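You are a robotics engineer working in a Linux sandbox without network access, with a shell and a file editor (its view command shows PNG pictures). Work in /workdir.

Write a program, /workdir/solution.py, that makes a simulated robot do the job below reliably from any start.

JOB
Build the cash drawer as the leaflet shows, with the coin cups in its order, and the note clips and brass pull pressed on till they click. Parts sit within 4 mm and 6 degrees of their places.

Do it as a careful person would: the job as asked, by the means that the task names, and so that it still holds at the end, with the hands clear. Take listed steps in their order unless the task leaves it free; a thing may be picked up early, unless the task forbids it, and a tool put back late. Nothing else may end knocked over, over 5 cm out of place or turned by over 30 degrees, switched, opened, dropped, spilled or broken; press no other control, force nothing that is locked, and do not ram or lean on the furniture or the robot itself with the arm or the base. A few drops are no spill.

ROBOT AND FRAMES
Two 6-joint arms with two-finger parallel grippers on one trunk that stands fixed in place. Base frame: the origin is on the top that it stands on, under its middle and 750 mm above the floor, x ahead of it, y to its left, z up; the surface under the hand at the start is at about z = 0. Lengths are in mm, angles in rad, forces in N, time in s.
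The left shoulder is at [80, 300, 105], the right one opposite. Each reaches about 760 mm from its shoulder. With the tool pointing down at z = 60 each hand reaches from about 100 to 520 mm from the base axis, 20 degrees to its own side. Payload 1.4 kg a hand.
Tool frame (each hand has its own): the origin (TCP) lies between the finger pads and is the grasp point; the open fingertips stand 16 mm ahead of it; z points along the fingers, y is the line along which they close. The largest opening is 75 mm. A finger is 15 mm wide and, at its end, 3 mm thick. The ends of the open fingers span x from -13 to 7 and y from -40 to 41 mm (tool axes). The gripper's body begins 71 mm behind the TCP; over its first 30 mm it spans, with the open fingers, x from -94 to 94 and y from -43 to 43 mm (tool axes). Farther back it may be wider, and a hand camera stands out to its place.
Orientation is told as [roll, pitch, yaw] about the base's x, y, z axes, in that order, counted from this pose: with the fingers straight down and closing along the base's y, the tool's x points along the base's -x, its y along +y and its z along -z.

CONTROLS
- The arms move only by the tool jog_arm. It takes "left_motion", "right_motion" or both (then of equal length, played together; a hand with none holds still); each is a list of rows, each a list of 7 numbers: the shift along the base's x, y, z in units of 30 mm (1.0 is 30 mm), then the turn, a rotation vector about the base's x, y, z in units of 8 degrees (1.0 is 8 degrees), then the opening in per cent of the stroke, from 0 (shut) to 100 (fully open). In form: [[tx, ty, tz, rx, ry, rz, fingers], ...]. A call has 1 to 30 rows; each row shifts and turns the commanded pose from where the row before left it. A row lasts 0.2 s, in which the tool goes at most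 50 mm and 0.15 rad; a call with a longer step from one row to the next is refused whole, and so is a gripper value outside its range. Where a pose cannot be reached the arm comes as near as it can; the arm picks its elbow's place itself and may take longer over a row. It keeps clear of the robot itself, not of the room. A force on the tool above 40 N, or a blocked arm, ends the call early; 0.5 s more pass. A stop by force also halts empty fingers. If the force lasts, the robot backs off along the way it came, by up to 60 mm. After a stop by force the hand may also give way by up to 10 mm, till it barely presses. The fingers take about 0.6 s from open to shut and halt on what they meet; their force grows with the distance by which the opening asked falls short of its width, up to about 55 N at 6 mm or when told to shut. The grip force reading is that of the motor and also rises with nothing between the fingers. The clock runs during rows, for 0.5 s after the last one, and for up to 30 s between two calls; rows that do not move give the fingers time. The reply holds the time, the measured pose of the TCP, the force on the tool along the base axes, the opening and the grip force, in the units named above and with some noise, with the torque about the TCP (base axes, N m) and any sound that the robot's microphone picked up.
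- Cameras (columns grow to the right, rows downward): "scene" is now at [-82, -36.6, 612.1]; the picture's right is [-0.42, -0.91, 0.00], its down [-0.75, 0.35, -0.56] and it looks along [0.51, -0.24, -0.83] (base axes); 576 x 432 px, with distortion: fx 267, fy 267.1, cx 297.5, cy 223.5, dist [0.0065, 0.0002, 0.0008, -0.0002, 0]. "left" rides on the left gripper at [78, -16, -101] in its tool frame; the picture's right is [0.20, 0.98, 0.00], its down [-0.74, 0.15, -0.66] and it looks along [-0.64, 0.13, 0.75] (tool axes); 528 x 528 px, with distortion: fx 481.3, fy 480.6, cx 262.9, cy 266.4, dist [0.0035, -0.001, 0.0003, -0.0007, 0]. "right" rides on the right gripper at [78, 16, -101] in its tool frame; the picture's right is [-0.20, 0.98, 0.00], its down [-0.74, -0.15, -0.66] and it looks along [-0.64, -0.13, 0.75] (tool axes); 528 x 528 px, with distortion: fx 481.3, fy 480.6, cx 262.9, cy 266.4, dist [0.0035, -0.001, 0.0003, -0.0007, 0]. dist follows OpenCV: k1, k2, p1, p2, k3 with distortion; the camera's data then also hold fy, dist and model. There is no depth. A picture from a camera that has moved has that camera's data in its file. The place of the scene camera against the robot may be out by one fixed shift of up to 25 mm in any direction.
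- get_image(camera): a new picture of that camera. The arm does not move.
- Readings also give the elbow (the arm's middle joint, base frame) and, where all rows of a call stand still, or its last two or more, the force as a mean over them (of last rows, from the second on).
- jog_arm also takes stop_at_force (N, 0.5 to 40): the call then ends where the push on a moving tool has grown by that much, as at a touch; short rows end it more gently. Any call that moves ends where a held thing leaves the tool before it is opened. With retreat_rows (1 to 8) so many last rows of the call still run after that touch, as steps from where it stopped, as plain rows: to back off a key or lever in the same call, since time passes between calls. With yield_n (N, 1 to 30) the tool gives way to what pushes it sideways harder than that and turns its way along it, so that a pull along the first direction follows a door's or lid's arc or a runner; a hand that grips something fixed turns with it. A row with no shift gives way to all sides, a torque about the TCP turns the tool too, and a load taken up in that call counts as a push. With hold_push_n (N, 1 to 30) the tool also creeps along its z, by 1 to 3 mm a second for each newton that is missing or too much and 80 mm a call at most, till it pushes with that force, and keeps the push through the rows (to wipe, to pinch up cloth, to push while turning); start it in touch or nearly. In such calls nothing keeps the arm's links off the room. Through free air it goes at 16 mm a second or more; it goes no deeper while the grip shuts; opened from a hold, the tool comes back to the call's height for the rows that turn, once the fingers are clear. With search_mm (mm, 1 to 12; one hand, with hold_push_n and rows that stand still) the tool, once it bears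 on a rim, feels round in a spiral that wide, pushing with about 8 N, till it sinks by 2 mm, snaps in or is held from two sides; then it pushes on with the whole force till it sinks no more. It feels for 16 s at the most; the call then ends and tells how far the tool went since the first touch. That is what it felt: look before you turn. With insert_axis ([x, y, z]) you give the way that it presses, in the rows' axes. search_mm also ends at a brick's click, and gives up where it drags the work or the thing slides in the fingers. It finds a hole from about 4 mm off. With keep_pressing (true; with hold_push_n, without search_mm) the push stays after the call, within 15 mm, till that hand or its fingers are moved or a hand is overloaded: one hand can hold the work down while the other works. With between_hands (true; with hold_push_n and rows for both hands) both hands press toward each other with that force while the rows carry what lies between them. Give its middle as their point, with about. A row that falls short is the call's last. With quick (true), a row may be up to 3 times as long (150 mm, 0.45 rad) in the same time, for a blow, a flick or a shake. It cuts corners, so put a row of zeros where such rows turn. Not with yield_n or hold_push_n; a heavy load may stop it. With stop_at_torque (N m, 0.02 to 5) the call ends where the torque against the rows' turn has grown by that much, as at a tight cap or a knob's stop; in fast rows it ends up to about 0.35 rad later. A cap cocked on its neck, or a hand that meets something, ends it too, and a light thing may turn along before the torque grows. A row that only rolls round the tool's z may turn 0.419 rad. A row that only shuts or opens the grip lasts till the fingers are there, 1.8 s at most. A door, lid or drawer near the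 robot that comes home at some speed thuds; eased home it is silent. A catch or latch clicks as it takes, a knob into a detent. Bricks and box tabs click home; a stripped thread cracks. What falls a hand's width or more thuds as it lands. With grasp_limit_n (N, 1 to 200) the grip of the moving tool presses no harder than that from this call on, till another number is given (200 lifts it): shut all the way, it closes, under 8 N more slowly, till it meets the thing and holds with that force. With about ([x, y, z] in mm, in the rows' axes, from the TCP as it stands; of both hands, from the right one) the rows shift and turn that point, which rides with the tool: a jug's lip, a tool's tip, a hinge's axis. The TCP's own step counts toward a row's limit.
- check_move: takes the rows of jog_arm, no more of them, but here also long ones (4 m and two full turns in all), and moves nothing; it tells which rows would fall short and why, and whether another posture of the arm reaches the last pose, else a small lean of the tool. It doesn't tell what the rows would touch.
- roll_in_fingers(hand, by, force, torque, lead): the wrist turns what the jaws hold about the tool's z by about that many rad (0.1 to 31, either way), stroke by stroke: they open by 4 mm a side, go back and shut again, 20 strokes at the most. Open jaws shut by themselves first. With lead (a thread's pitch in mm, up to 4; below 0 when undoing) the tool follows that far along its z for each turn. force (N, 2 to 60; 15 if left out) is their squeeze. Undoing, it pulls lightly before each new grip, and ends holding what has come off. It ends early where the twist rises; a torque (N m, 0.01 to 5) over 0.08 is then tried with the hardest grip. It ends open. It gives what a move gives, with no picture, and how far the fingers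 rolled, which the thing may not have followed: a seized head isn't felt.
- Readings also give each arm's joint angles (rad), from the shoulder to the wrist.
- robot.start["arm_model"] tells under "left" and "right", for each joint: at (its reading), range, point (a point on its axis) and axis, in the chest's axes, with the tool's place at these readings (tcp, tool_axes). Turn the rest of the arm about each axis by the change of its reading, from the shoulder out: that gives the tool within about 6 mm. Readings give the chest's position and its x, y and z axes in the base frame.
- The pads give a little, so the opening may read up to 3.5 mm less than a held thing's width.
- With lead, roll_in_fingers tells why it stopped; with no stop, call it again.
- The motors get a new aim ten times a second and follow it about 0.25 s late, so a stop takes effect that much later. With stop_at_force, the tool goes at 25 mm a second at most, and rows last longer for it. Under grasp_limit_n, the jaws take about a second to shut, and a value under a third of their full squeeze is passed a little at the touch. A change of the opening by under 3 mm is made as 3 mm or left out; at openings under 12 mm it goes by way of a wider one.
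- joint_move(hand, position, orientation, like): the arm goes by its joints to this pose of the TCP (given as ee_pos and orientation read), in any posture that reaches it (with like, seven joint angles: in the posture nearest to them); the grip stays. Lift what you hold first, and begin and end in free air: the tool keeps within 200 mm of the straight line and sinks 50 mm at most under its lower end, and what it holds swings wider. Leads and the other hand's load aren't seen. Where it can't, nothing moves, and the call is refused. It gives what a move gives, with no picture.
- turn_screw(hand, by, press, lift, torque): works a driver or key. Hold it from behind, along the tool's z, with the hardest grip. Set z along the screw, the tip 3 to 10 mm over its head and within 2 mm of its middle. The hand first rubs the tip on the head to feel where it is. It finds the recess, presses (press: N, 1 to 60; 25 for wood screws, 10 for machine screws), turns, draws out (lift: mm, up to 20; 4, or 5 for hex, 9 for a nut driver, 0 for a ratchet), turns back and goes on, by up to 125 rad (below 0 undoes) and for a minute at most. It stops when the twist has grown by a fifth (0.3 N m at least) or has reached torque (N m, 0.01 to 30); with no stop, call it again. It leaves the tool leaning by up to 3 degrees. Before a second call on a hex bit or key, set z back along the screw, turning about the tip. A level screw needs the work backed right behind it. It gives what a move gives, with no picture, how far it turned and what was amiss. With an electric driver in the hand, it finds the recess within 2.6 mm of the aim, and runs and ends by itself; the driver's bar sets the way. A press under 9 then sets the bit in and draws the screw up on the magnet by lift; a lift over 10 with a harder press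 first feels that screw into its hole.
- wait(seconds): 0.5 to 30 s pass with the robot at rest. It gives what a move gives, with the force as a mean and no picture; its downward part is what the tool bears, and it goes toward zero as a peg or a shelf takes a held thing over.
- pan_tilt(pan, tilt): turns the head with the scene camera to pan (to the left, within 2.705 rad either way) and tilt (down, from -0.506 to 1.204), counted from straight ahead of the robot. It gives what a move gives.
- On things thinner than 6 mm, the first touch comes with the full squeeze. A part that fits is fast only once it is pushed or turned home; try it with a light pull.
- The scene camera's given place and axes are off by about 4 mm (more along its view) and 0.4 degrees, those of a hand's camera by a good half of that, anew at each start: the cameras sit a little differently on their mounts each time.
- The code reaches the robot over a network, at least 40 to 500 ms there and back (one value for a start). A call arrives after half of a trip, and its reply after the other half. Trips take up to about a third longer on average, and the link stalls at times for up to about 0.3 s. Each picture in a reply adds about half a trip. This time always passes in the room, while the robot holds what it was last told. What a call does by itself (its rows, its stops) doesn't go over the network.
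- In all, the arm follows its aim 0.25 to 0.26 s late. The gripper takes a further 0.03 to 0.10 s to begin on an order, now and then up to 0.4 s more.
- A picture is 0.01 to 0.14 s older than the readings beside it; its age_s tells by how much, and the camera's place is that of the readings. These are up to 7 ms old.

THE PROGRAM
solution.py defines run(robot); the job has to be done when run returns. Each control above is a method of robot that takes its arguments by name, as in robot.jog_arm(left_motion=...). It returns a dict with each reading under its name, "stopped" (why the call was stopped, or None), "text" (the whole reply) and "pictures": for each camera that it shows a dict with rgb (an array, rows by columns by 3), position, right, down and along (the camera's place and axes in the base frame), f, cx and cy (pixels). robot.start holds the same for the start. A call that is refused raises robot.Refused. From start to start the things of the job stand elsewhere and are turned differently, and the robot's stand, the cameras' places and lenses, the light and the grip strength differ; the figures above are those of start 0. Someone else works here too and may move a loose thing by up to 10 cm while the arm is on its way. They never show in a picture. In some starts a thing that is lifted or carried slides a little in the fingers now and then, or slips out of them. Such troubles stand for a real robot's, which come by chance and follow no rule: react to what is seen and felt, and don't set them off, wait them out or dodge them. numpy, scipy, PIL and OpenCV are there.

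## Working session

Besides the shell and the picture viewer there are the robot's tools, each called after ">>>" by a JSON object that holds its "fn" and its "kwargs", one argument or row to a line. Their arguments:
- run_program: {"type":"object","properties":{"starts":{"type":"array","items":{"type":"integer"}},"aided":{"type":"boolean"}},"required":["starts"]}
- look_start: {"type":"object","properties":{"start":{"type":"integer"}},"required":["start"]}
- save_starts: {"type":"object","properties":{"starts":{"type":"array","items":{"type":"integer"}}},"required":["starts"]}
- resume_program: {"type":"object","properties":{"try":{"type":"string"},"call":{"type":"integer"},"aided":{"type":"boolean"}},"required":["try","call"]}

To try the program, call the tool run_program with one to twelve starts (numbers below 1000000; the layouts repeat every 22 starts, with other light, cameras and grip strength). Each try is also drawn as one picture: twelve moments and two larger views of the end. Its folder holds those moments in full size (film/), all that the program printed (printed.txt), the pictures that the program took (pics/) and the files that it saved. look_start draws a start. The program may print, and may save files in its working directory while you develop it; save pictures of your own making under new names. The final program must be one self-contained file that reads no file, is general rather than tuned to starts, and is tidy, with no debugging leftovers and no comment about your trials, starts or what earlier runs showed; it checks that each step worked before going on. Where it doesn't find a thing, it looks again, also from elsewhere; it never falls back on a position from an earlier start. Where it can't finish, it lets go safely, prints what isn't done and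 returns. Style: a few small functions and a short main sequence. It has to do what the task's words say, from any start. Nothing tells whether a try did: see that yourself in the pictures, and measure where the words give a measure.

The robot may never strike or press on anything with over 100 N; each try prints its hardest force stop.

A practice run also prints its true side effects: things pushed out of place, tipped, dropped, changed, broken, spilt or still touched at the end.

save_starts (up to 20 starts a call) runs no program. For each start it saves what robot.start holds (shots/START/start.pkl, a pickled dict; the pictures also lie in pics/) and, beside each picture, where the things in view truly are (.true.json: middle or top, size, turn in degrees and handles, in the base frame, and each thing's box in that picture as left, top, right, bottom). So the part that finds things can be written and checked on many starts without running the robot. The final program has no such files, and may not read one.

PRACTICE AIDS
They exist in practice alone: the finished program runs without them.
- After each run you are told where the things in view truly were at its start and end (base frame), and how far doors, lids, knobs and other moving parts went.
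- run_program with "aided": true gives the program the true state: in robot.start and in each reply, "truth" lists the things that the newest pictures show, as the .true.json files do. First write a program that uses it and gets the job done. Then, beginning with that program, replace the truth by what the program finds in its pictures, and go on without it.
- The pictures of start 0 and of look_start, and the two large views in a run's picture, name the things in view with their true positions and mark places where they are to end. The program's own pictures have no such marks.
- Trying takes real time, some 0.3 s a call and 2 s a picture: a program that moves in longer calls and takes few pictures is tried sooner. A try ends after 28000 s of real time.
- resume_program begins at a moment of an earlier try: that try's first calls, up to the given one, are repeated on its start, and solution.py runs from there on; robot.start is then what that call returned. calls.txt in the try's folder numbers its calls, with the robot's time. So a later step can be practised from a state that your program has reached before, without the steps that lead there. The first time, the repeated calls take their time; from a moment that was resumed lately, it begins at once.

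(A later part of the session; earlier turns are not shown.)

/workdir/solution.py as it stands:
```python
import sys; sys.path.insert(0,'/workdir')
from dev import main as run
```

```bash
cd /workdir && ls && wc -l src/*.py && cat hook.py | head -30; cat build.py; cat dev.py
```

```text
__pycache__
ba.py
bfit.py
build.py
data.py
dev.py
ex.py
fake.py
geo.py
hook.py
kin.py
lag.py
lg.sh
mfit.py
mont.py
old
ortho.py
ov.py
pics
runs
rv.py
shots
sol.py
solution.py
src
start0
sub.py
t1.py
t10.py
t2.py
t3.py
t4.py
t5.py
t6.py
t7.py
t8.py
t9.py
tmp
vis.py
why.py
x1.py
x10.py
x11.py
x12.py
x2.py
x3.py
x4.py
x5.py
x6.py
x7.py
x8.py
x9.py
  140 src/a_geometry.py
  155 src/b_parts.py
  295 src/c_arm.py
  254 src/d_vision.py
  188 src/e_world.py
  311 src/f_finding.py
  180 src/g_planning.py
  230 src/h_handling.py
   97 src/i_main.py
 1850 total
def _run(robot):
    np.set_printoptions(precision=2)
    w=World(robot); L,R=w.arms; rnd=np.random.default_rng(1)
    for arm in w.arms:
        arm.limits+=[.012,-.012]
        arm.send(arm.evened([arm.q+[0,-.3,0,-.1,0,0]]*2))
    def go(a,q,n=8,still=2): a.send(a.evened(list(np.linspace(a.command,q,n+1)[1:])+[q]*still))
    def check(a,qs):
        T=a.forward(np.vstack([a.command,qs]),raw=True)
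        turns=Rotation.from_matrix(T[1:,:3,:3]@T[:-1,:3,:3].swapaxes(1,2)).as_rotvec(degrees=True)
        return robot.check_move(**{a.side+'_motion':np.c_[np.diff(T[:,:3,3],axis=0)/30,turns/8,np.full(len(qs),a.grip)].tolist()})['text']
    def state(a,t): print(t,robot.n,'cmd-q',np.round((a.command-a.q)*1000).astype(int))
    def jm(a,q):
        T=a.forward(q,raw=True); o=Rotation.from_matrix((T@inv(TOOL_DOWN))[:3,:3]).as_euler('xyz')
        a.read(robot.joint_move(hand=a.side,position=T[:3,3].tolist(),orientation=o.tolist(),like=np.insert(q,2,0.0).tolist())); a.command=q
    P=np.r_[PARKED,0]
    def cycle(a): go(a,P+[.1,-.1,-.1,-.1,-.1,-.1]); go(a,P,6,3)
    go(R,P,20); cycle(R); state(R,'ref'); cycle(R); state(R,'ref')
    for k in range(3):
        R.command=R.command+rnd.normal(size=6)*.03; cycle(R); state(R,'desynced'); jm(R,P); state(R,'jm'); cycle(R); state(R,'resynced')
    base=np.array([1.0,0,1.6,1.2,1.57,0]); go(L,base,12)
    out=[]
    while len(out)<150:
        T=pose(rnd.uniform(-20,190),rnd.uniform(-330,160),rnd.uniform(10,200),yaw=rnd.uniform(-180,180))@pose(roll=rnd.normal()*15,pitch=rnd.normal()*15)@TOOL_DOWN
        q,miss=L.solve(T,margin=.05)
        if miss>1 or not -10<w.room(L,q[None],75)[0]<45 : continue
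        qs=np.linspace(base,q,7)[1:]; t=check(L,qs); out.append((qs,t))
    pickle.dump((out,R.q),open('probe.pkl','wb'))
    res=[]
    for part in w.clips[0],w.cups[0],w.pull,w.boards[1],w.boards[2]:
import glob,sys
src=''.join(open(f).read() for f in sorted(glob.glob('/workdir/src/*.py')))
open('/workdir/sol.py','w').write(src)
if len(sys.argv)>1: open('/workdir/solution.py','w').write(src)
"""development wrapper: logging, checkpoints, truth"""
import os
os.environ.setdefault('OPENBLAS_NUM_THREADS','1')
import sys,pickle,time,io,copy,numpy as np,cv2
import sol
from sol import *
np.set_printoptions(precision=2,suppress=True,linewidth=200)
REG={id(v):k for k,v in vars(sol).items() if k.isupper() and isinstance(v,(Kind,Shape))}
REG.update({id(g):'%s.grasps[%d]'%(k,i) for k,v in vars(sol).items() if k.isupper() and hasattr(v,'grasps') for i,g in enumerate(v.grasps)})
REG.update({id(v.shape):k+'.shape' for k,v in vars(sol).items() if k.isupper() and hasattr(v,'grasps')})
class Proxy:
    def __init__(s,robot,n=0): s._r=robot; s.start=robot.start; s.Refused=robot.Refused; s.n=n; s.truth=robot.start.get('truth'); s.t=0; s.pic=None
    def __getattr__(s,k):
        f=getattr(s._r,k)
        def g(**kw):
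            r=f(**kw); s.n+=1
            if isinstance(r,dict):
                if r.get('truth'): s.truth=r['truth']
                s.t=r.get('time_s',s.t)
                if k=='get_image': s.pic=r['pictures'][kw['camera']]; s.picn=s.n; s.cam=kw['camera']
                elif k=='jog_arm':
                    extra=[l for l in r['text'].split('\n') if l and not l.startswith(('left_','right_','left j','right j','chest','head','time_s'))]
                    if extra: print('   [%d] %s'%(s.n,' / '.join(extra)[:300]))
            return r
        return g
class P(pickle.Pickler):
    def persistent_id(s,o):
        if isinstance(o,Proxy): return 'robot'
        return REG.get(id(o))
def dump(o,f):
    with open(f,'wb') as h: P(h).dump(o)
def load(f,robot=None):
    class U(pickle.Unpickler):
        def persistent_load(s,k): return robot if k=='robot' else eval(k,vars(sol))
    return U(open(f,'rb')).load()
def overlay(view,bodies=None,scale=1):
    im=cv2.resize(view.rgb,None,fx=scale,fy=scale,interpolation=cv2.INTER_CUBIC)
    m=cv2.resize(view.open,None,fx=scale,fy=scale,interpolation=cv2.INTER_NEAREST)==0; im[m]=im[m]//2+[40,0,0]
    bodies=bodies or [n for n,_ in view.scene if isinstance(n,Body) and n.known]
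    if bodies:
        o=view.outline(bodies,piece=8)
        for uv,t,w,b in zip(o.pixels,o.along,o.weight,o.body):
            p,q=[tuple(np.round(((uv+k*t*.55+.5)*scale-.5)*16).astype(int)) for k in(-1,1)]
            cv2.line(im,p,q,(0,255,0) if bodies[b].sure else (255,0,255),1,cv2.LINE_AA,4)
    return im if view.size[0]!=view.size[1] else im[::-1,::-1]
S=SimpleNamespace(world=None,quiet=False)
_fit,_snap=sol.fit,World.snap
def snap(self,arm=None):
    v=_snap(self,arm); r=self.robot
    if isinstance(r,Proxy):
        pic=dict(r.pic); pic['rgb']=cv2.imencode('.png',pic['rgb'])[1]; v.n=r.n
        dump((self,arm,pic),'v%04d.pkl'%r.n)
    return v
def fit(view,bodies,*a,**k):
    t=time.time(); before=view.camera.pose; loc={b:b.local for b in bodies}; out=_fit(view,bodies,*a,**k)
    d=to_twist(inv(before)@view.camera.pose); n=getattr(view,'n',0)
    def moved(b):
        e=to_twist(inv(loc[b])@b.local); return '' if norm(e[:3])<.5 and norm(e[3:])<.01 else ' d%.1f/%.1f'%(norm(e[:3]),np.degrees(norm(e[3:])))
    if not S.quiet: print('  fit %d cam %.1fmm %.2fdeg %.1fs '%(n,norm(d[:3]),np.degrees(norm(d[3:])),time.time()-t)+', '.join('%s %.2f/%d%s'%(b.name[:7],s,w,moved(b)) for b,(s,w) in out.items() if w>1))
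    if n and S.quiet!=2: cv2.imwrite('o%04d.jpg'%n,overlay(view)[...,::-1],[1,92])
    return out
sol.fit=fit; World.snap=snap
def replay(f):
    """world and view as they were when the picture was taken"""
    class R:
        def get_image(s,camera): return {'pictures':{camera:pic}}
    w,arm,pic=load(f,R()); pic['rgb']=cv2.imdecode(pic['rgb'],1)
    return w,arm,_snap(w,arm)
def checkpoint(w,tag,extra=None):
    dump((w,extra),'ck%04d.pkl'%w.robot.n); print('CHECKPOINT',tag,w.robot.n,'t=%.0f'%w.robot.t)
def resume(robot,run,n):
    w,e=load('/workdir/runs/%s/ck%04d.pkl'%(run,n),Proxy(robot,n)); S.world=w
    return w,e
def show(T):
    return '(%.1f %.1f %.1f | %.2f %.2f %.2f)'%(*T[:3,3],*Rotation.from_matrix(T[:3,:3]).as_euler('xyz',degrees=True))
def calib(a):
    x=a.kalman.x; print(' ',a.side,'b',x[a.shift],'d',np.degrees(x[a.offset]),'k',x[a.scale]*100,'mount',x[a.camera.slots]*[1,1,1,57,57,57])
def truth_pose(t):
    T=pose(*t['centre'],yaw=t['yaw']+90); n=t['name']
    if 'cup' in n: return T@pose(z=-27)
    if 'clip' in n: return T@pose(39,0,17.5)
    if 'pull' in n: return T@pose(6.2,0,7)
    if 'divider' in n: return T@pose(yaw=-90)
    return T
def seed(w,things):
    """places from the truth"""
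    by=lambda k:[t for t in things if k in t['name']]
    d=min(by('divider'),key=lambda t:t['centre'][0])['centre']; cx,cy=d[0]+69,d[1]+345
    w.jig.lay(pose(cx,cy),[.01,.01,.01,0,0,0]); w.case.lay(pose(cx,cy),[.1,.1,.01,0,0,.02],w.jig); w.rack.lay(pose(cx+21,cy-345),[3,3,.01,0,0,.5]); w.holder.lay(pose(cx+127,cy+315),[3,3,.01,0,0,.5])
    w.leaflet.lay(pose(cx+180,cy-240),[1,1,0,0,0,1])
    for b,t in zip(w.boards,by('back')+by('rail')+by('divider')+by('front')):
        b.lay(truth_pose(t),[.7,2,.1,.1,1,.3],w.rack if abs(t['centre'][1]-cy+345)<10 and t['centre'][0]>cx-100 else None)
    for b,t in list(zip(w.cups,by('cup')))+list(zip(w.clips,by('clip')))+list(zip([w.pull],by('pull'))):
        T=truth_pose(t)
        if b.kind is CLIP and t['centre'][2]<16: T=pose(*t['centre'],yaw=t['yaw']+90)@pose(roll=90)@pose(39,0,17.5)
        b.lay(T,[4,4,.3,.3,.3,4])
    for b in w.bodies: b.sure=b.known

LOG=[]
_follow=Arm.follow
def follow(a,way,speed=40,force=np.zeros(3),still=1,free=False):
    q0=a.q
    try: out=_follow(a,way,speed,force,still,free)
    except Trouble: print('FOLLOW FAILED from',q0,'to',way[-1],'at',a.q,'cmd',a.command,show(a.pose)); raise
    return out
Arm.follow=follow
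def wrap(name,before=None,after=None):
    f=getattr(sol,name)
    def g(*a,**k):
        if before: before(*a,**k)
        out=f(*a,**k)
        if after: after(out,*a,**k)
        return out
    setattr(sol,name,g); globals()[name]=g
def off(w,p): return show(inv(w.case.pose@p.goal)@p.pose) if p.goal is not None else ''
def at(w): return '[%d]'%w.robot.n if isinstance(w.robot,Proxy) else ''
def timed(name,say):
    f=getattr(sol,name)
    def g(*a,**k):
        t=time.time(); out=f(*a,**k); print(say(out,*a,**k),'%.0fs'%(time.time()-t)); return out
    setattr(sol,name,g); globals()[name]=g
def tilt(T): return np.degrees(np.arccos(np.clip(-T[2,2],-1,1)))
timed('next_leg',lambda l,w,p,aside=False:'LEG %s %s %s grasp %d tilt %.0f skew %d -> %s'%(p.name,'ASIDE'*aside,l.arm.side,[g is l.grasp for g in p.kind.grasps].index(True),tilt(p.pose@l.grasp.pose),[s is l.skew for s in SKEWS].index(True),'PASS '*bool(l.takers)+('home tilt %.0f'%tilt(w.case.pose@p.goal@(l.takers+[l.grasp])[0].pose) if l.place is None else show(l.place))))
wrap('look_at_load',None,lambda o,w,a:print('   in hand',at(w),show(a.load.local@a.grasp.pose),'off',off(w,a.load)))
wrap('hold',lambda a,p,g:print(' hold',at(a),'width',a.width,show(inv(p.pose@g.pose)@a.pose)))
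wrap('blocked_height',None,lambda o,w,a:print('   blocked at %.1f'%o,off(w,a.load)))
wrap('calibrate',None,lambda o,w,a:calib(a))
wrap('locate',lambda w,p:print('locate',p.name,at(w)),lambda o,w,p:print('LOCATED',p.name,at(w),show(p.pose)))
wrap('confirm',None,lambda o,w,p:o or print(' NOT CONFIRMED',p.name,at(w)))
wrap('examine',lambda w,p,x,e:print(' examine',x,at(w)))
import traceback
wrap('recover',lambda w,p:(isinstance(sys.exc_info()[1],(Trouble,type(None))) or traceback.print_exc(file=sys.stdout),print('RECOVER',at(w),[(a.side,a.width,bool(a.load)) for a in w.arms]),dump((w,None),'tr%04d.pkl'%w.robot.n)))
wrap('pass_over',lambda w,a,o:print('PASS',at(w)),lambda r,w,a,o:print('PASSED',at(w),a.q,a.other.q))
timed('meeting',lambda q,w,a,g:'  meeting grasp %d %s'%([x is g for x in a.load.kind.grasps].index(True),q))
wrap('read_leaflet',None,lambda o,w:(setattr(w,'read',True),print('LEAFLET',[c.colour for c in w.cups],at(w))))
wrap('has_moved',None,lambda o,w,v,p:o and print('HAS MOVED',p.name,at(w)))
wrap('get_ready',None,lambda o,w:checkpoint(w,'ready'))
wrap('advance',None,lambda o,w,p:p.fitted and checkpoint(w,'FITTED '+p.name))
wrap('fit_in',lambda w,a:setattr(S,'p',a.load),lambda o,w,a:print(' PLACED',at(w),S.p.sure,S.p.clicked,off(w,S.p),'%.1f'%norm(astray(w,S.p)).max()))
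_wp=sol.weigh_poses
def weigh_poses(w,v,p,*a):
    q=S.quiet; S.quiet=2
    try: tr=_wp(w,v,p,*a)
    finally: S.quiet=q
    if tr and not q:
        second=max([x.score for x in tr if apart(p,x.pose,tr[0].pose)>10],default=0)
        print('  weigh %d %.2f/%d score %d rival %d'%(getattr(v,'n',0),tr[0].share,tr[0].weight,tr[0].score,second),show(tr[0].pose),'' if looks_right(w,v,p,tr[0].pose) else 'COLOUR')
    return tr
sol.weigh_poses=weigh_poses
_tp=sol.try_pose
def try_pose(*a,**k):
    q=S.quiet; S.quiet=2
    try: return _tp(*a,**k)
    finally: S.quiet=q
sol.try_pose=try_pose
_line=Arm.line
def line(a,T,speed=20,**k):
    out=_line(a,T,speed,**k); c=sys._getframe(1).f_code.co_name
    if c in('peck',) and S.world:
        w=S.world; p=a.load; print('  %s aim %.1f %.1f %.0f'%(at(a),*(inv(w.case.pose@p.goal)@T@p.local)[:3,3]),off(w,p),'F %.0f %.0f %.0f'%tuple(a.force))
    return out
Arm.line=line
_push=Arm.push
def push(a,force=0):
    _push(a,force)
    if force: print('   press',at(a),force,off(S.world,a.load) if a.load else show(a.pose),'F',a.force)
Arm.push=push
_travel=World.travel
def travel(w,a,goal,**k):
    try: return _travel(w,a,goal,**k)
    except Trouble as e:
        print('TRAVEL FAILED',e,at(w),a.side,a.q,show(a.pose),'->',goal,show(a.forward(goal)),'room',w.room(a,np.array([a.q,goal])))
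        if isinstance(w.robot,Proxy): dump((w,a,goal),'travel%d.pkl'%w.robot.n)
        raise
World.travel=travel
_init=World.__init__
def init(w,r): _init(w,r); S.world=w
World.__init__=init
def main(robot):
    import traceback
    out=sys.stdout; sys.stdout=open('log.txt','w',buffering=1); t0=time.time()
    try:
        if os.path.exists('/workdir/from.txt'):
            r,f=open('/workdir/from.txt').read().split(); robot=Proxy(robot,int(f[2:])); w,_=load('/workdir/runs/%s/%s.pkl'%(r,f),robot); S.world=w
            sol.World=lambda r:w; sol.get_ready=lambda w:0
            if f[:2]=='tr': recover(w,[p for p in w.parts if not p.fitted][0])
            if hasattr(w,'read'): sol.read_leaflet=lambda w:0
        else: robot=Proxy(robot)
        if os.path.exists('/workdir/hook.py'): exec(open('/workdir/hook.py').read(),globals())
        sol.run(robot)
    except Exception: traceback.print_exc(file=sys.stdout)
    print('END t=%.0f calls=%d real=%.0f cpu=%.0f'%(robot.t,robot.n,time.time()-t0,time.process_time()))
    sys.stdout=out; print(''.join(open('log.txt').readlines()[-2:]))
_read=Arm.read
def read(a,reply):
    _read(a,reply)
    if isinstance(a.robot,Proxy) and hasattr(a,'command'):
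        a.raw=np.r_[reply[a.side+'_wrist_force'],reply[a.side+'_moment'],np.array(reply[a.side+'_joint angles'])[JOINTS]]
Arm.read=read
_send=Arm.send
def send(a,commands):
    try: _send(a,commands)
    finally:
        if hasattr(a,'raw'):
            with open('wrench.txt','a') as f:
                moving=norm(np.array(commands[-1])-commands[-2]) if len(commands)>1 else 1
                print(a.robot.n,int(a.side=='right'),a.load.kind.weight if a.load else 0,moving,*np.round(np.r_[a.q,a.command,a.raw,a.rates(a.q,raw=True)[1].T@(a.raw[:6]*[1,1,1,1000,1000,1000])/STIFFNESS],4),file=f)
Arm.send=send
```

```bash
cd /workdir && cat src/a_geometry.py src/b_parts.py
```

```text
"""Builds the cash drawer of the leaflet with two arms.

Every thing is a solid model whose edges are matched to the camera pictures. One Kalman filter
holds the places of all things, the cameras and the errors of the arms. Lengths are in mm.
"""
import itertools
import re
from contextlib import suppress
from functools import lru_cache
from types import SimpleNamespace

import cv2
import numpy as np
from scipy.optimize import linear_sum_assignment
from scipy.spatial import ConvexHull
from scipy.spatial.transform import Rotation


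class Trouble(Exception):
    """A step did not work."""


class Stopped(Trouble):
    """The robot ended a move early."""


# ---------------------------------------------------------------- poses and solids

def pose(x=0, y=0, z=0, roll=0, pitch=0, yaw=0):
    """A 4x4 pose from a place and angles in degrees."""
    T = np.eye(4)
    T[:3, :3] = Rotation.from_euler('xyz', [roll, pitch, yaw], degrees=True).as_matrix()
    T[:3, 3] = x, y, z
    return T


def from_twist(twist):
    """Poses from shifts and rotation vectors."""
    twist = np.array(twist, float)
    T = np.broadcast_to(np.eye(4), twist.shape[:-1] + (4, 4)).copy()
    T[..., :3, :3] = Rotation.from_rotvec(twist[..., 3:]).as_matrix()
    T[..., :3, 3] = twist[..., :3]
    return T


def to_twist(T):
    return np.r_[T[:3, 3], Rotation.from_matrix(T[:3, :3]).as_rotvec()]


def inv(T):
    return np.linalg.inv(T)


def turn_between(T, other):
    """The angle between two poses, in degrees."""
    return np.degrees(norm(to_twist(inv(T) @ other)[3:]))


def apply(T, points):
    return np.asarray(points, float) @ np.swapaxes(T[..., :3, :3], -1, -2) + T[..., None, :3, 3]


def skew(v):
    return np.cross(np.eye(3), v)


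def adjoint(T):
    R = T[:3, :3]
    return np.block([[R, skew(T[:3, 3]) @ R], [np.zeros((3, 3)), R]])


def norm(v):
    return np.linalg.norm(v, axis=-1)


def box(x0, x1, y0, y1, z0, z1):
    return np.array(list(itertools.product((x0, x1), (y0, y1), (z0, z1))), float)


def rod(a, b, radius, sides=8):
    a, b = np.array(a, float), np.array(b, float)
    u, v = np.linalg.svd([b - a])[2][1:]
    turn = np.arange(sides)[:, None] * 2 * np.pi / sides
    ring = radius * (u * np.cos(turn) + v * np.sin(turn))
    return np.r_[a + ring, b + ring]


def mirrored(*solids):
    return [np.array(solid) * [1, side, 1] for solid in solids for side in (1, -1)]


class Shape:
    """A union of convex solids, with flat marks drawn on it."""

    def __init__(self, solids, marks=()):
        self.solids = [np.array(corners, float) for corners in solids]
        self.planes, edges = [], []
        for corners in self.solids:
            planes = ConvexHull(corners).equations
            planes = planes[np.unique(planes.round(3) + 0.0, axis=0, return_index=True)[1]]
            on = (np.abs(corners @ planes[:, :3].T + planes[:, 3]) < 0.02).astype(int)
            self.planes.append(planes)
            edges += list(corners[np.argwhere(np.triu(on @ on.T, 1) >= 2)])
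        self.solid_edges = len(edges)
        for mark in marks:
            edges += list(np.stack([mark, np.roll(mark, 1, axis=0)], axis=1))
        self.edges = np.array(edges, float)
        self.corners = np.vstack(self.solids)
        self.middle = (self.corners.min(0) + self.corners.max(0)) / 2
        self.radius = norm(self.corners - self.middle).max()
        self.skins = {}

    def edge_pieces(self, step):
        """Middles and half-lengths of pieces of the edges, and the edge that each is on."""
        start, run = self.edges[:, 0], self.edges[:, 1] - self.edges[:, 0]
        count = np.maximum(1, np.round(norm(run) / step)).astype(int)
        edge = np.repeat(np.arange(len(count)), count)
        share = (np.concatenate([np.arange(n) for n in count]) + 0.5) / count[edge]
        return start[edge] + run[edge] * share[:, None], (run / count[:, None])[edge] / 2, edge

    def gap(self, points, far=30.0):
        """Distance of points from the shape, negative inside it and at most `far`."""
        gaps = np.full(points.shape[:-1], far)
        near = (np.abs(points - self.middle) < np.ptp(self.corners, axis=0) / 2 + far).all(-1)
        if near.any():
            gaps[near] = np.min([(planes[:, :3] @ points[near].T + planes[:, 3:]).max(0) for planes in self.planes], 0)
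        return np.minimum(gaps, far)

    def skin(self, step):
        """Points all over the surface, about a step apart."""
        if step not in self.skins:
            points = [self.corners]
            for corners in self.solids:
                for a, b, c in corners[ConvexHull(corners).simplices]:
                    n = int(max(norm([a - b, b - c, c - a])) / step * 1.5) + 1
                    i, j = np.nonzero(np.add.outer(np.arange(n + 1), np.arange(n + 1)) <= n)
                    points.append(a + np.outer(i / n, b - a) + np.outer(j / n, c - a))
            points = np.vstack(points)
            self.skins[step] = points[np.unique(np.floor(points / step), axis=0, return_index=True)[1]]
        return self.skins[step]


# ---------------------------------------------------------------- the things of the job
# In each thing's own frame x points to the drawer's back, y to its left and z up.

def case_shape():
    def tail(z, x, neck, wide):
        return [[-103.5, 141 + s * neck, z] for s in (1, -1)] + [[x, 141 + s * wide, z] for s in (1, -1)]
    return Shape([box(-103.5, 111.5, -140, 140, 0, 8)] + mirrored(
        box(-103.5, 111.5, 140, 147, 0, 60), box(-103.5, -45.8, 135, 140, 8, 60),
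        box(-39.2, 86.65, 135, 140, 8, 60), box(99.35, 111.5, 135, 140, 8, 60),
        tail(0, -111.5, 4, 6) + tail(56, -111.5, 4, 6), tail(56, -111.5, 4, 6) + tail(60, -108.4, 2.4, 4.4)))


def rack_shape():
    teeth = (-112, -94), (-86, -56), (-48, -18), (-10, 21), (35, 70), (90, 112.5)
    return Shape([box(-112, 112.5, -94, 94, 0, 6)] + mirrored(*(box(*tooth, 71, 85, 6, 16.8) for tooth in teeth)))


def back_shape():
    holes = [box(-3.15, 3.15, y - 3.15, y + 3.15, 26, 26)[[0, 2, 6, 4]] for y in (-92, 0, 92)]
    return Shape([box(-2.1, 6, -139, 139, -26, 26), box(-6, -2.1, -42.7, 42.7, -26, 26)]
                 + mirrored(box(-6, -2.1, 49.3, 139, -26, 26)), holes)


def rail_shape():
    return Shape([box(-3, 3, -139, 139, -17, -0.5), box(-3, 3, -42.5, 42.5, -0.5, 17)]
                 + mirrored(box(-3, 3, 49.5, 139, -0.5, 17)))


def divider_shape():
    crest = [[x, y, z] for x, z in ((-28, 11), (96.5, 11), (96.5, 23), (-12, 23)) for y in (-3, 3)]
    return Shape([box(-96.5, -39.55, -3, 3, -23, -5.7), box(-32.45, 96.5, -3, 3, -23, -5.7),
                  box(-96.5, 96.5, -3, 3, -5.7, 11), crest])


def front_shape():
    sockets = [box(9, 9, y - 4.5, y + 4.5, -35, 19)[[0, 1, 3, 2]] for y in (-141, 141)]
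    keyhole = rod([-9, 0, 0], [-10, 0, 0], 9, 12)[:12]
    return Shape([box(-9, 9, -158, 158, -35, 30)] + mirrored(box(-9, 9, 25.7, 158, 30, 35)), sockets + [keyhole])


def cup_shape():
    def ring(a, b, cut, z):
        half = np.array([[a, b - cut, z], [a - cut, b, z], [cut - a, b, z], [-a, b - cut, z]])
        return np.r_[half, half * [-1, -1, 1]]
    rings = [ring(28, 21, 3, 30), ring(26, 19, 2, 30), ring(26.7, 19, 3, 0), ring(24.7, 17, 2, 0)]
    walls = [np.vstack([r[[i - 1, i]] for r in rings]) for i in range(8)]
    return Shape(walls + [np.r_[rings[3], ring(24.7, 17, 2, 2)], box(25, 28, -14.2, 14.2, 30, 54)])


def clip_shape():
    head = np.r_[box(-6.5, 6.5, -12, 12, 1.5, 17.1), box(-5.6, 5.6, -12.9, 12.9, 1.5, 17.1), box(-5.6, 5.6, -12, 12, 0.6, 18)]
    peg = np.r_[box(-2.9, 2.9, -2.9, 2.9, -7.3, 0.6), box(-1.5, 1.5, -1.5, 1.5, -10.4, -10.4)[::2]]
    wire = [-6.5, 9.1, 8.2], [-21.1, 9.1, 7.3], [-81.7, 9.1, -46.1]
    return Shape([head, peg, rod([-81.7, -12.8, -46.1], [-81.7, 12.8, -46.1], 3.9, 12)]
                 + mirrored(rod(*wire[:2], 0.8, 4), rod(*wire[1:], 0.8, 4)))


def pull_shape():
    return Shape([box(-11.6, 11.6, -25, 25, 0, 2.2), box(9.2, 11.6, -25, 25, -16.3, 0),
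                  box(-11.6, -9.2, -25, 25, -14.1, 0), box(-24, -9.2, -25, 25, -16.3, -14.1)])


def leaflet_shape():
    cells = [box(0, 0, y, y + 102, z, z + 89) for y in (-204, -102, 0, 102) for z in (96, 185)]
    cells += [box(0, 0, y, y + 204, 7, 96) for y in (-204, 0)]
    return Shape([apply(LEAFLET_FACE, box(0, 2, -213.5, 213.5, 0, 304))], [apply(LEAFLET_FACE, c[[0, 1, 3, 2]]) for c in cells])


@lru_cache(maxsize=None)
def finger_shape(opening, grow=0.0):
    def section(z, x0, x1, inner, outer):
        return [[x, opening / 2 + y, z] for x in (x0 - grow, x1 + grow) for y in (inner - grow / 4, outer + grow)]
    cuts = [section(15.5 + grow, -5, 5.6, 0, 2.6), section(-14.5, -26, 6, 0, 7.2),
            section(-36, -50, 6.2, 1.2, 16), section(-51, -95, 6.3, 2, 21.5), section(-70, -95, 6.3, 2, 24)]
    slider = box(-95, 10, -opening / 2 - 25, opening / 2 + 25, -80, -65)
    return Shape(mirrored(*(a + b for a, b in zip(cuts, cuts[1:]))) + [slider])


def grasps(place, width, tilts, shifts=(0,), back=0, cost=0.0, seats=True, shut=0):
    """Grasps that close along the y of `place` and come down its z, tilted about y, shifted along x and drawn back.

    seats: whether the part can be fitted with them; shut: the opening asked, which sets the squeeze.
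    """
    return [SimpleNamespace(pose=place @ pose(shift, pitch=tilt) @ pose(z=back, yaw=flip) @ TOOL_DOWN, width=width,
                            cost=cost + (shift / 25) ** 2, seats=seats, shut=shut)
            for tilt in tilts for shift in shifts for flip in (0, 180)]


def side_grasps(places, width, depth, shifts=(0,), shut=0):
    """Grasps for a part that has fallen over, with the fingertips going `depth` past each place."""
    backs = {tilt: 15.5 + (5.6 * abs(np.sin(np.radians(tilt))) - depth) / np.cos(np.radians(tilt)) for tilt in range(-30, 31, 15)}
    return [grasp for place in places for tilt, back in backs.items()
            for grasp in grasps(place, width, [tilt], shifts, back, seats=False, shut=shut)]


def both_sides(place):
    return [place @ side for side in ON_SIDES]


class Kind:
    """A sort of thing.

    rests: the ways it can lie on the table, the upright one first; propped: ways it may lie on something.
    stops: the heights over its place at which it meets the drawer when off its line.
    lumps: the solids that bear its colour, if not all.
    """

    def __init__(self, shape, weight=0.0, holds=(), rests=(), stops=(0,), propped=(), lumps=(), clicks=False):
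        self.shape, self.weight, self.grasps, self.stops, self.entry, self.clicks = shape, weight, holds, stops, stops[0], clicks
        self.rests, self.propped = [pose(z=-apply(rest, shape.corners)[:, 2].min()) @ rest for rest in rests], list(propped)
        self.lumps = [shape.solids[k] for k in lumps] or [shape.corners]
        self.painted = Shape([shape.solids[k] for k in lumps] or shape.solids)


TOOL_DOWN = pose(pitch=180)
LEAFLET_FACE = pose(pitch=32.3)
LEANS = range(-24, 25, 8)
UPRIGHT, ON_SIDES, ON_ENDS = [pose()], [pose(roll=90), pose(roll=-90)], [pose(pitch=90), pose(pitch=-90)]
JIG = Kind(Shape([box(112.8, 127.8, -69.5, 69.5, 0, 11.5), box(-119.5, -104.5, -69.5, 69.5, 0, 5.4)]
                 + mirrored(box(-68.3, 68.3, 148.1, 163.1, 0, 11.5))))
CASE = Kind(case_shape())
RACK = Kind(rack_shape())
HOLDER = Kind(Shape([box(-7, 7, -70, 70, 0, 51), box(-58, -42, -134.5, -79.5, 0, 30)]))
LEAFLET = Kind(leaflet_shape())
BACK = Kind(back_shape(), 1.1,
            grasps(pose(z=12, yaw=90), 12, LEANS, (-20, 0, 20)) + side_grasps(both_sides(pose(yaw=90)), 52, 4, (-20, 20)),
            UPRIGHT + ON_ENDS, [52])
RAIL = Kind(rail_shape(), 0.35,
            grasps(pose(z=6, yaw=90), 6, LEANS, (-20, 0, 20)) + side_grasps(both_sides(pose(yaw=90)), 34, 2.3, (-20, 20)),
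            UPRIGHT + ON_ENDS, [52])
DIVIDER = Kind(divider_shape(), 0.3, grasps(pose(-16, z=10), 6, LEANS, (0, 8)) + side_grasps(both_sides(pose(28)), 46, 2.3),
               UPRIGHT + ON_SIDES, [52, 16.5])
FRONT = Kind(front_shape(), 2.7,
             grasps(pose(z=16, yaw=90), 18, LEANS, (-15, 0, 15)) + side_grasps(both_sides(pose(z=-2.5, yaw=90)), 65, 6, (-17, 17)),
             UPRIGHT + ON_ENDS, [54])
CUP = Kind(cup_shape(), 0.15,
           grasps(pose(26.5, z=52, yaw=90), 3, LEANS) + side_grasps(both_sides(pose(z=12, pitch=90)), 55, 0, shut=51)
           + side_grasps([pose(z=12, pitch=pitch) for pitch in (90, 180, -90)], 40, 2, shut=36),
           UPRIGHT + ON_SIDES + ON_ENDS + [pose(pitch=204)], [68])
CLIP = Kind(clip_shape(), 0.15,
            grasps(pose(z=19), 25.6, range(-40, 33, 8)) + side_grasps(both_sides(pose(-81.7, 0, -46.1, pitch=-41)), 7.8, 7),
            [pose(pitch=25.7)] + ON_SIDES + [pose(pitch=219)], [10.4], [pose(z=50)], lumps=(0, 2), clicks=True)
PULL = Kind(pull_shape(), 0.4,
            grasps(pose(z=5, yaw=90), 23.2, range(-40, 41, 8), (-12, 0, 12)) + grasps(pose(-5, z=4), 50, LEANS, cost=2)
            + side_grasps([pose(-8, z=-5, pitch=180), pose(z=-3, pitch=-90)], 50, 6) + side_grasps(both_sides(pose(z=-3, pitch=90)), 23.2, -16),
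            UPRIGHT + ON_ENDS[:1] + [pose(pitch=180), pose(pitch=-53)] + ON_SIDES, [21.3, 16.3], [pose(z=32)], clicks=True)

HAND = Shape([box(-95, 12, -44, 44, -101, -71), rod([-44, 0, -101], [-44, 0, -190], 40), box(68, 104, -34, 34, -128, -92),
              box(-10, 68, -24, 24, -145, -105)])
DRAWER = Shape([box(-140, 128, -165, 165, 0, 76)])
STAND = Shape([rod([0, 0, 0], [0, 0, 25], 55), rod([0, 0, 0], [-135, 0, 560], 30)] + mirrored(box(22, 98, 196, 404, 0, 3)))
BENCHES = Shape([box(158, 600, 62, 1200, 70, 101), box(240, 600, 62, 1200, 0, 190),
                 box(100, 155, 420, 1200, 0, 44), box(62, 155, 390, 1200, 0, 18)])
```

```bash
cd /workdir && cat src/c_arm.py
```

```text
# ---------------------------------------------------------------- the filter

class Filter:
    """Kalman filter over small corrections to all poses and calibrations."""

    SIZE = 192

    def __init__(self):
        self.x, self.cov, self.used = np.zeros(self.SIZE), np.zeros((self.SIZE, self.SIZE)), 0

    def add(self, sigma):
        slots = slice(self.used, self.used + len(sigma))
        self.used = slots.stop
        self.reset(slots, np.diag(np.square(sigma)))
        return slots

    def reset(self, slots, cov):
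        self.x[slots] = self.cov[slots] = self.cov[:, slots] = 0
        self.cov[slots, slots] = cov

    def observe(self, slope, error, sigma):
        """Takes in that a quantity, which depends on the state by `slope`, is `error` more than was thought."""
        link = self.cov @ slope
        gain = link / (slope @ link + sigma ** 2)
        self.x, self.cov = self.x + gain * error, self.cov - np.outer(gain, link)

    def fade(self, slots, keep, sigma):
        """Lets a passing error forget its past."""
        self.x[slots] *= keep
        self.cov[slots] *= keep
        self.cov[:, slots] *= keep
        self.cov[slots, slots] += np.eye(slots.stop - slots.start) * sigma ** 2 * (1 - keep ** 2)


def spread(sigma, about=np.eye(4)):
    """Covariance of a pose from doubts (mm, degrees) along the axes of a frame that rides on it."""
    A = adjoint(about) * np.r_[sigma[:3], np.radians(sigma[3:])]
    return A @ A.T


class Node:
    """An estimated pose, in the world or on a parent."""

    def __init__(self, kalman):
        self.kalman, self.slots = kalman, kalman.add(np.zeros(6))
        self.base, self.parent = np.eye(4), None

    def put(self, local, cov, parent=None):
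        self.base, self.parent = local, parent
        self.kalman.reset(self.slots, cov)
        return self

    def doubt(self, cov):
        self.kalman.cov[self.slots, self.slots] += cov

    @property
    def local(self):
        return self.base @ from_twist(self.kalman.x[self.slots])

    @property
    def pose(self):
        return self.parent.pose @ self.local if self.parent else self.local

    def jacobian(self):
        J = adjoint(inv(self.local)) @ self.parent.jacobian() if self.parent else np.zeros((6, Filter.SIZE))
        J[:, self.slots] += np.eye(6)
        return J


# ---------------------------------------------------------------- the arms

JOINTS = [0, 1, 3, 4, 5, 6]
STIFFNESS = np.array([80, 80, 80, 10, 10, 10]) * 1000.0
PLAY = 0.0025
ORIGIN = SimpleNamespace(pose=np.eye(4))


def picture_pose(picture):
    u, _, v = np.linalg.svd(np.array([picture[key] for key in ('right', 'down', 'along')], float).T)
    T = pose(*picture['position'])
    T[:3, :3] = u @ v
    return T


class Arm:
    """Kinematics, calibration and motion of one arm. `q` is read, `command` is what was asked."""

    def __init__(self, robot, side, kalman):
        self.robot, self.side, self.kalman = robot, side, kalman
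        model, chest = robot.start['arm_model'][side], np.array(robot.start['chest position'])
        self.home, self.limits, axes, points = (np.array(model[key])[JOINTS] for key in ('at', 'range', 'axis', 'point'))
        self.limits[2, 0] = 0.45  # a straighter elbow loses control of the reach
        self.axes, self.points = axes / norm(axes)[:, None], points + chest
        self.screws = np.zeros((6, 4, 4))
        for screw, axis, point in zip(self.screws, self.axes, self.points):
            screw[:3] = np.c_[skew(axis), np.cross(point, axis)]
        self.tool = pose(*(model['tcp'] + chest))
        self.tool[:3, :3] = Rotation.from_matrix(np.transpose(model['tool_axes'])).as_matrix()
        self.usual = np.array([0, 0.3, 1.5, 1.25, 1.57, 0])
        self.shift, self.offset, self.scale, self.play = (kalman.add(np.zeros(n)) for n in (3, 6, 6, 6))
        self.forget()
        self.lags, self.sense = np.array([[0] * 6, [4, 14, 11, 11, 11, 10], [-5, -20, -16, -11, -11, -11]]) / 1000, np.zeros(6, int)
        self.q, self.load, self.grasp, self.other, self.clicked = self.home, None, None, None, False
        self.read(robot.start)
        self.command, self.grip = self.q, min(100, self.width / 0.75)
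        self.mount = inv(self.forward(self.q, raw=True)) @ picture_pose(robot.start['pictures'][side])
        self.camera = Node(kalman).put(self.mount, spread([1.5, 1.5, 2, 0.25, 0.25, 0.25]), self)

    def forget(self):
        """Starts the calibration afresh: the joints may be out by degrees, yet the tool by millimetres only."""
        link = np.eye(21)
        link[:3, 3:9] = -self.rates(self.usual, raw=True)[1][:3]
        link *= [7, 7, 6, 0.02, 0.02, 0.03, 0.06, 0.05, 0.05, 0.004, 0.012, 0.008, 0.008, 0.004, 0.004] + [PLAY] * 6
        self.kalman.reset(slice(self.shift.start, self.play.stop), link @ link.T)

    def chain(self, q, raw=False):
        """Tool poses, joint axes and points on them; with the calibration unless raw."""
        x = self.kalman.x * (not raw)
        turn = q + x[self.offset] + x[self.play] + x[self.scale] * (q - self.usual) - self.home
        T, axes, points = pose(*x[self.shift]), [], []
        for j, screw in enumerate(self.screws):
            angle = turn[..., j, None, None]
            T = T @ (np.eye(4) + np.sin(angle) * screw + (1 - np.cos(angle)) * (screw @ screw))
            axes.append(T[..., :3, :3] @ self.axes[j])
            points.append(T[..., :3, :3] @ self.points[j] + T[..., :3, 3])
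        return T @ self.tool, np.stack(axes, -2), np.stack(points, -2)

    def forward(self, q, raw=False):
        return self.chain(q, raw)[0]

    def rates(self, q, raw=False):
        """Tool poses, and the tool's speed and spin for each joint."""
        T, axes, points = self.chain(q, raw)
        return T, np.concatenate([np.cross(axes, T[..., None, :3, 3] - points), axes], -1).swapaxes(-1, -2)

    @property
    def pose(self):
        return self.forward(self.q)

    def jacobian(self):
        T, rates = self.rates(self.q)
        J = np.zeros((6, Filter.SIZE))
        J[:3, self.shift] = np.eye(3)
        J[:, self.offset] = J[:, self.play] = rates
        J[:, self.scale] = rates * (self.q - self.usual)
        return np.kron(np.eye(2), T[:3, :3].T) @ J

    def first_guess(self, T):
        q = np.broadcast_to(self.usual, T.shape[:-2] + (6,)).copy()
        wrist = T[..., :3, 3] - 165 * T[..., :3, 2] - self.points[0]
        q[..., 0] = np.arctan2(wrist[..., 1], wrist[..., 0]) * self.axes[0, 2]
        R = inv(self.forward(q)) @ T
        twist = np.arctan2(R[..., 1, 0] - R[..., 0, 1], R[..., 0, 0] + R[..., 1, 1])
        q[..., 5] = twist * (self.axes[5] @ self.tool[:3, 2])
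        return q

    def solve(self, T, q=None, margin=0.025, lever=200, raw=False):
        """Joint angles nearest to tool poses, and the miss in mm; a radian counts as `lever` mm."""
        q = self.first_guess(T) if q is None else np.broadcast_to(q, T.shape[:-2] + (6,))
        low, high = self.limits[:, 0] + margin, self.limits[:, 1] - margin
        for _ in range(16):
            now, J = self.rates(q, raw)
            turn = np.cross(now[..., :3, :3], T[..., :3, :3], axis=-2).sum(-1) / 2
            error = np.concatenate([T[..., :3, 3] - now[..., :3, 3], turn * lever], -1)[..., None]
            J[..., 3:, :] *= lever
            free = np.ones(q.shape, bool)
            for _ in range(2):
                A = (J * free[..., None, :]).swapaxes(-1, -2)
                step = np.linalg.solve(A @ A.swapaxes(-1, -2) + np.eye(6) * lever ** 2 / 400, A @ error)[..., 0]
                free &= ~((q >= high) & (step > 0) | (q <= low) & (step < 0))
            q = np.clip(q + step / np.maximum(1, np.abs(step).max(-1, keepdims=True) / 0.45), low, high)
            if np.abs(step).max() < 1e-4:
                break
        miss = self.forward(q, raw) - T
        return q, np.sqrt((miss[..., :3, 3] ** 2).sum(-1) + (miss[..., :3, :3] ** 2).sum((-1, -2)) * lever ** 2 / 2)

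    def read(self, reply):
        told = pose(*reply[self.side + '_ee_pos'], *np.degrees(reply[self.side + '_orientation'])) @ TOOL_DOWN
        q = self.solve(told, np.array(reply[self.side + '_joint angles'])[JOINTS], margin=-0.2, raw=True)[0]
        self.kalman.fade(self.play, np.exp(-np.abs(q - self.q).sum() / 1.2), PLAY)
        self.q, self.width = q, reply[self.side + '_grip_width']
        self.force = np.array(reply[self.side + '_wrist_force'])

    def send(self, commands):
        """Plays joint commands as rows, and listens for what clicks home or pops out."""
        for first in range(0, len(commands), 30):
            batch = np.clip(commands[first:first + 30], *self.limits.T)
            T = self.forward(np.vstack([self.command, batch]), raw=True)
            turns = Rotation.from_matrix(T[1:, :3, :3] @ T[:-1, :3, :3].swapaxes(1, 2)).as_rotvec(degrees=True)
            rows = np.c_[np.diff(T[:, :3, 3], axis=0) / 30, turns / 8, np.full(len(batch), self.grip)]
            try:
                reply = self.robot.jog_arm(**{self.side + '_motion': rows.tolist()})
            except self.robot.Refused as refusal:
                raise Trouble(f'a move was refused: {refusal}') from refusal
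            self.read(reply)
            self.other.read(reply)
            self.command = batch[-1]
            for sound in re.findall('click|snap|pop', reply['text']):
                self.clicked = sound != 'pop'
            if reply['stopped']:
                self.command = self.q
                raise Stopped(f'the {self.side} arm was stopped: {reply["stopped"]}')
            if self.load and not self.grips():
                raise Trouble('it slipped out of the fingers')

    def grips(self):
        """Whether the opening is that of the last grasp."""
        return max(1, self.grasp.width - 4) < self.width < self.grasp.width + 2

    def follow(self, way, speed=40, force=np.zeros(3), still=1, free=False):
        """Moves through joint angles, at most `speed` mm a row, leading each joint by its lag.

        A move that is `free` of all touch has to arrive, and teaches the lags.
        """
        way = np.vstack([self.q, way])
        way = way[np.r_[True, norm(np.diff(way, axis=0))[:-1] > 0.002, True]]
        way = np.delete(way, -2, 0) if len(way) > 2 and norm(way[-1] - way[-2]) < 0.002 else way
        T = self.forward(way)
        steps = np.diff(way, axis=0)
        rows = np.maximum(norm(np.diff(T[:, :3, 3], axis=0)) / speed, norm(steps) / min(0.1, speed / 300))
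        clock = np.r_[0, np.cumsum(rows + 1e-9)]
        count = int(clock[-1]) + 2
        share = np.arange(1, count + 1) / count
        ease = min(1.0, 2.5 / count) / (2 * np.pi)
        times = (share - ease * np.sin(2 * np.pi * share)) * clock[-1]
        path = np.array([np.interp(times, clock, angles) for angles in way.T]).T
        commands, force = [], force + [0, 0, self.load.kind.weight if self.load else 0]
        for q, step in zip(path, steps[np.clip(np.searchsorted(clock, times) - 1, 0, len(steps) - 1)]):
            self.sense = np.sign(step).astype(int) * (np.ptp(way, axis=0) > 0.002)
            commands.append(q + self.lag(self.sense) + self.rates(q)[1][:3].T @ force / STIFFNESS)
        self.send(self.evened(commands + commands[-1:] * still))
        if free:
            miss = way[-1] - self.q
            if np.abs(miss).max() > 0.08:
                raise Trouble(f'the {self.side} arm was held back')
            self.lags[self.sense, range(6)] += 0.2 * np.clip(miss, -0.012, 0.012) * (steps[-3:].sum(0) * self.sense > 0.005)

    def push(self, force=0):
        """Bears down with a force from where the tool is; with none, it eases off."""
        self.follow([self.q], force=np.array([0, 0, -force]), still=2)

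    def lag(self, sense):
        """How far each joint trails its command when it turns this way."""
        return self.lags[sense, range(6)]

    def evened(self, commands):
        """Halves steps that are too long for a row."""
        path = np.vstack([self.command, commands])
        while True:
            T = self.forward(path, raw=True)
            shifts, turns = norm(np.diff(T[:, :3, 3], axis=0)), np.linalg.norm(np.diff(T[:, :3, :3], axis=0), axis=(1, 2)) / np.sqrt(2)
            k = np.nonzero((shifts > 48) | (turns > 0.14) | (norm(np.diff(path, axis=0)) > 0.3))[0]
            if not len(k):
                return path[1:]
            path = np.insert(path, k + 1, (path[k] + path[k + 1]) / 2, axis=0)

    def line(self, T, speed=20, **options):
        """Moves the tool straight to a pose, or as near as the joints allow."""
        start = self.pose
        shift, turn = T[:3, 3] - start[:3, 3], to_twist(inv(start) @ T)[3:]
        share = np.linspace(0, 1, int(max(norm(shift) / 12, norm(turn) / 0.1)) + 2)[1:, None]
        poses = start @ from_twist(share * np.r_[0, 0, 0, turn])
        poses[:, :3, 3] += share * shift
        self.follow(self.solve(poses, self.q, margin=0.012, lever=100)[0], speed, **options)

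    def settle(self, T, within=1.5, tries=3):
        """Nudges the joints till the tool reads as at the pose."""
        goal = self.solve(T, self.q, margin=0.012, lever=100)[0]
        for _ in range(tries):
            error = np.clip(goal - self.q, -0.04, 0.04)
            if norm(self.rates(self.q)[1] @ error * [1, 1, 0.6, 100, 100, 100]) < within:
                return
            sense = np.sign(error).astype(int) * (np.abs(error) > 0.002)
            lead = np.where(sense == self.sense, np.clip(self.command - self.q, -0.04, 0.04), self.lag(sense))
            command = np.where(sense, self.q + 0.8 * error + lead, self.command)
            self.sense = np.where(sense, sense, self.sense)
            self.send(self.evened([(self.command + command) / 2, command]))

    def open(self, width):
        """Sets the opening in mm and waits for the fingers."""
        self.grip = float(np.clip(width / 0.75, 0, 100))
        self.send([self.command] * 3)

    def links(self, q):
        """Shoulder, elbow, the forearm's end and the wrist."""
        return self.chain(q)[2][..., 1:5, :]

    def solids(self):
        """The arm as it stands, as (node, shape) pairs."""
        joints = self.links(self.q)
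        rods = [rod(a - (b - a) * 30 / norm(b - a), b + (b - a) * 30 / norm(b - a), 45) for a, b in zip(joints, joints[1:])]
        foot = rod(self.points[0] * [1, 1, 0], self.points[0] + [0, 0, 80], 55)
        return [(ORIGIN, Shape(rods + [foot])), (self, HAND), (self, finger_shape(round(self.width), 1.5))]
```

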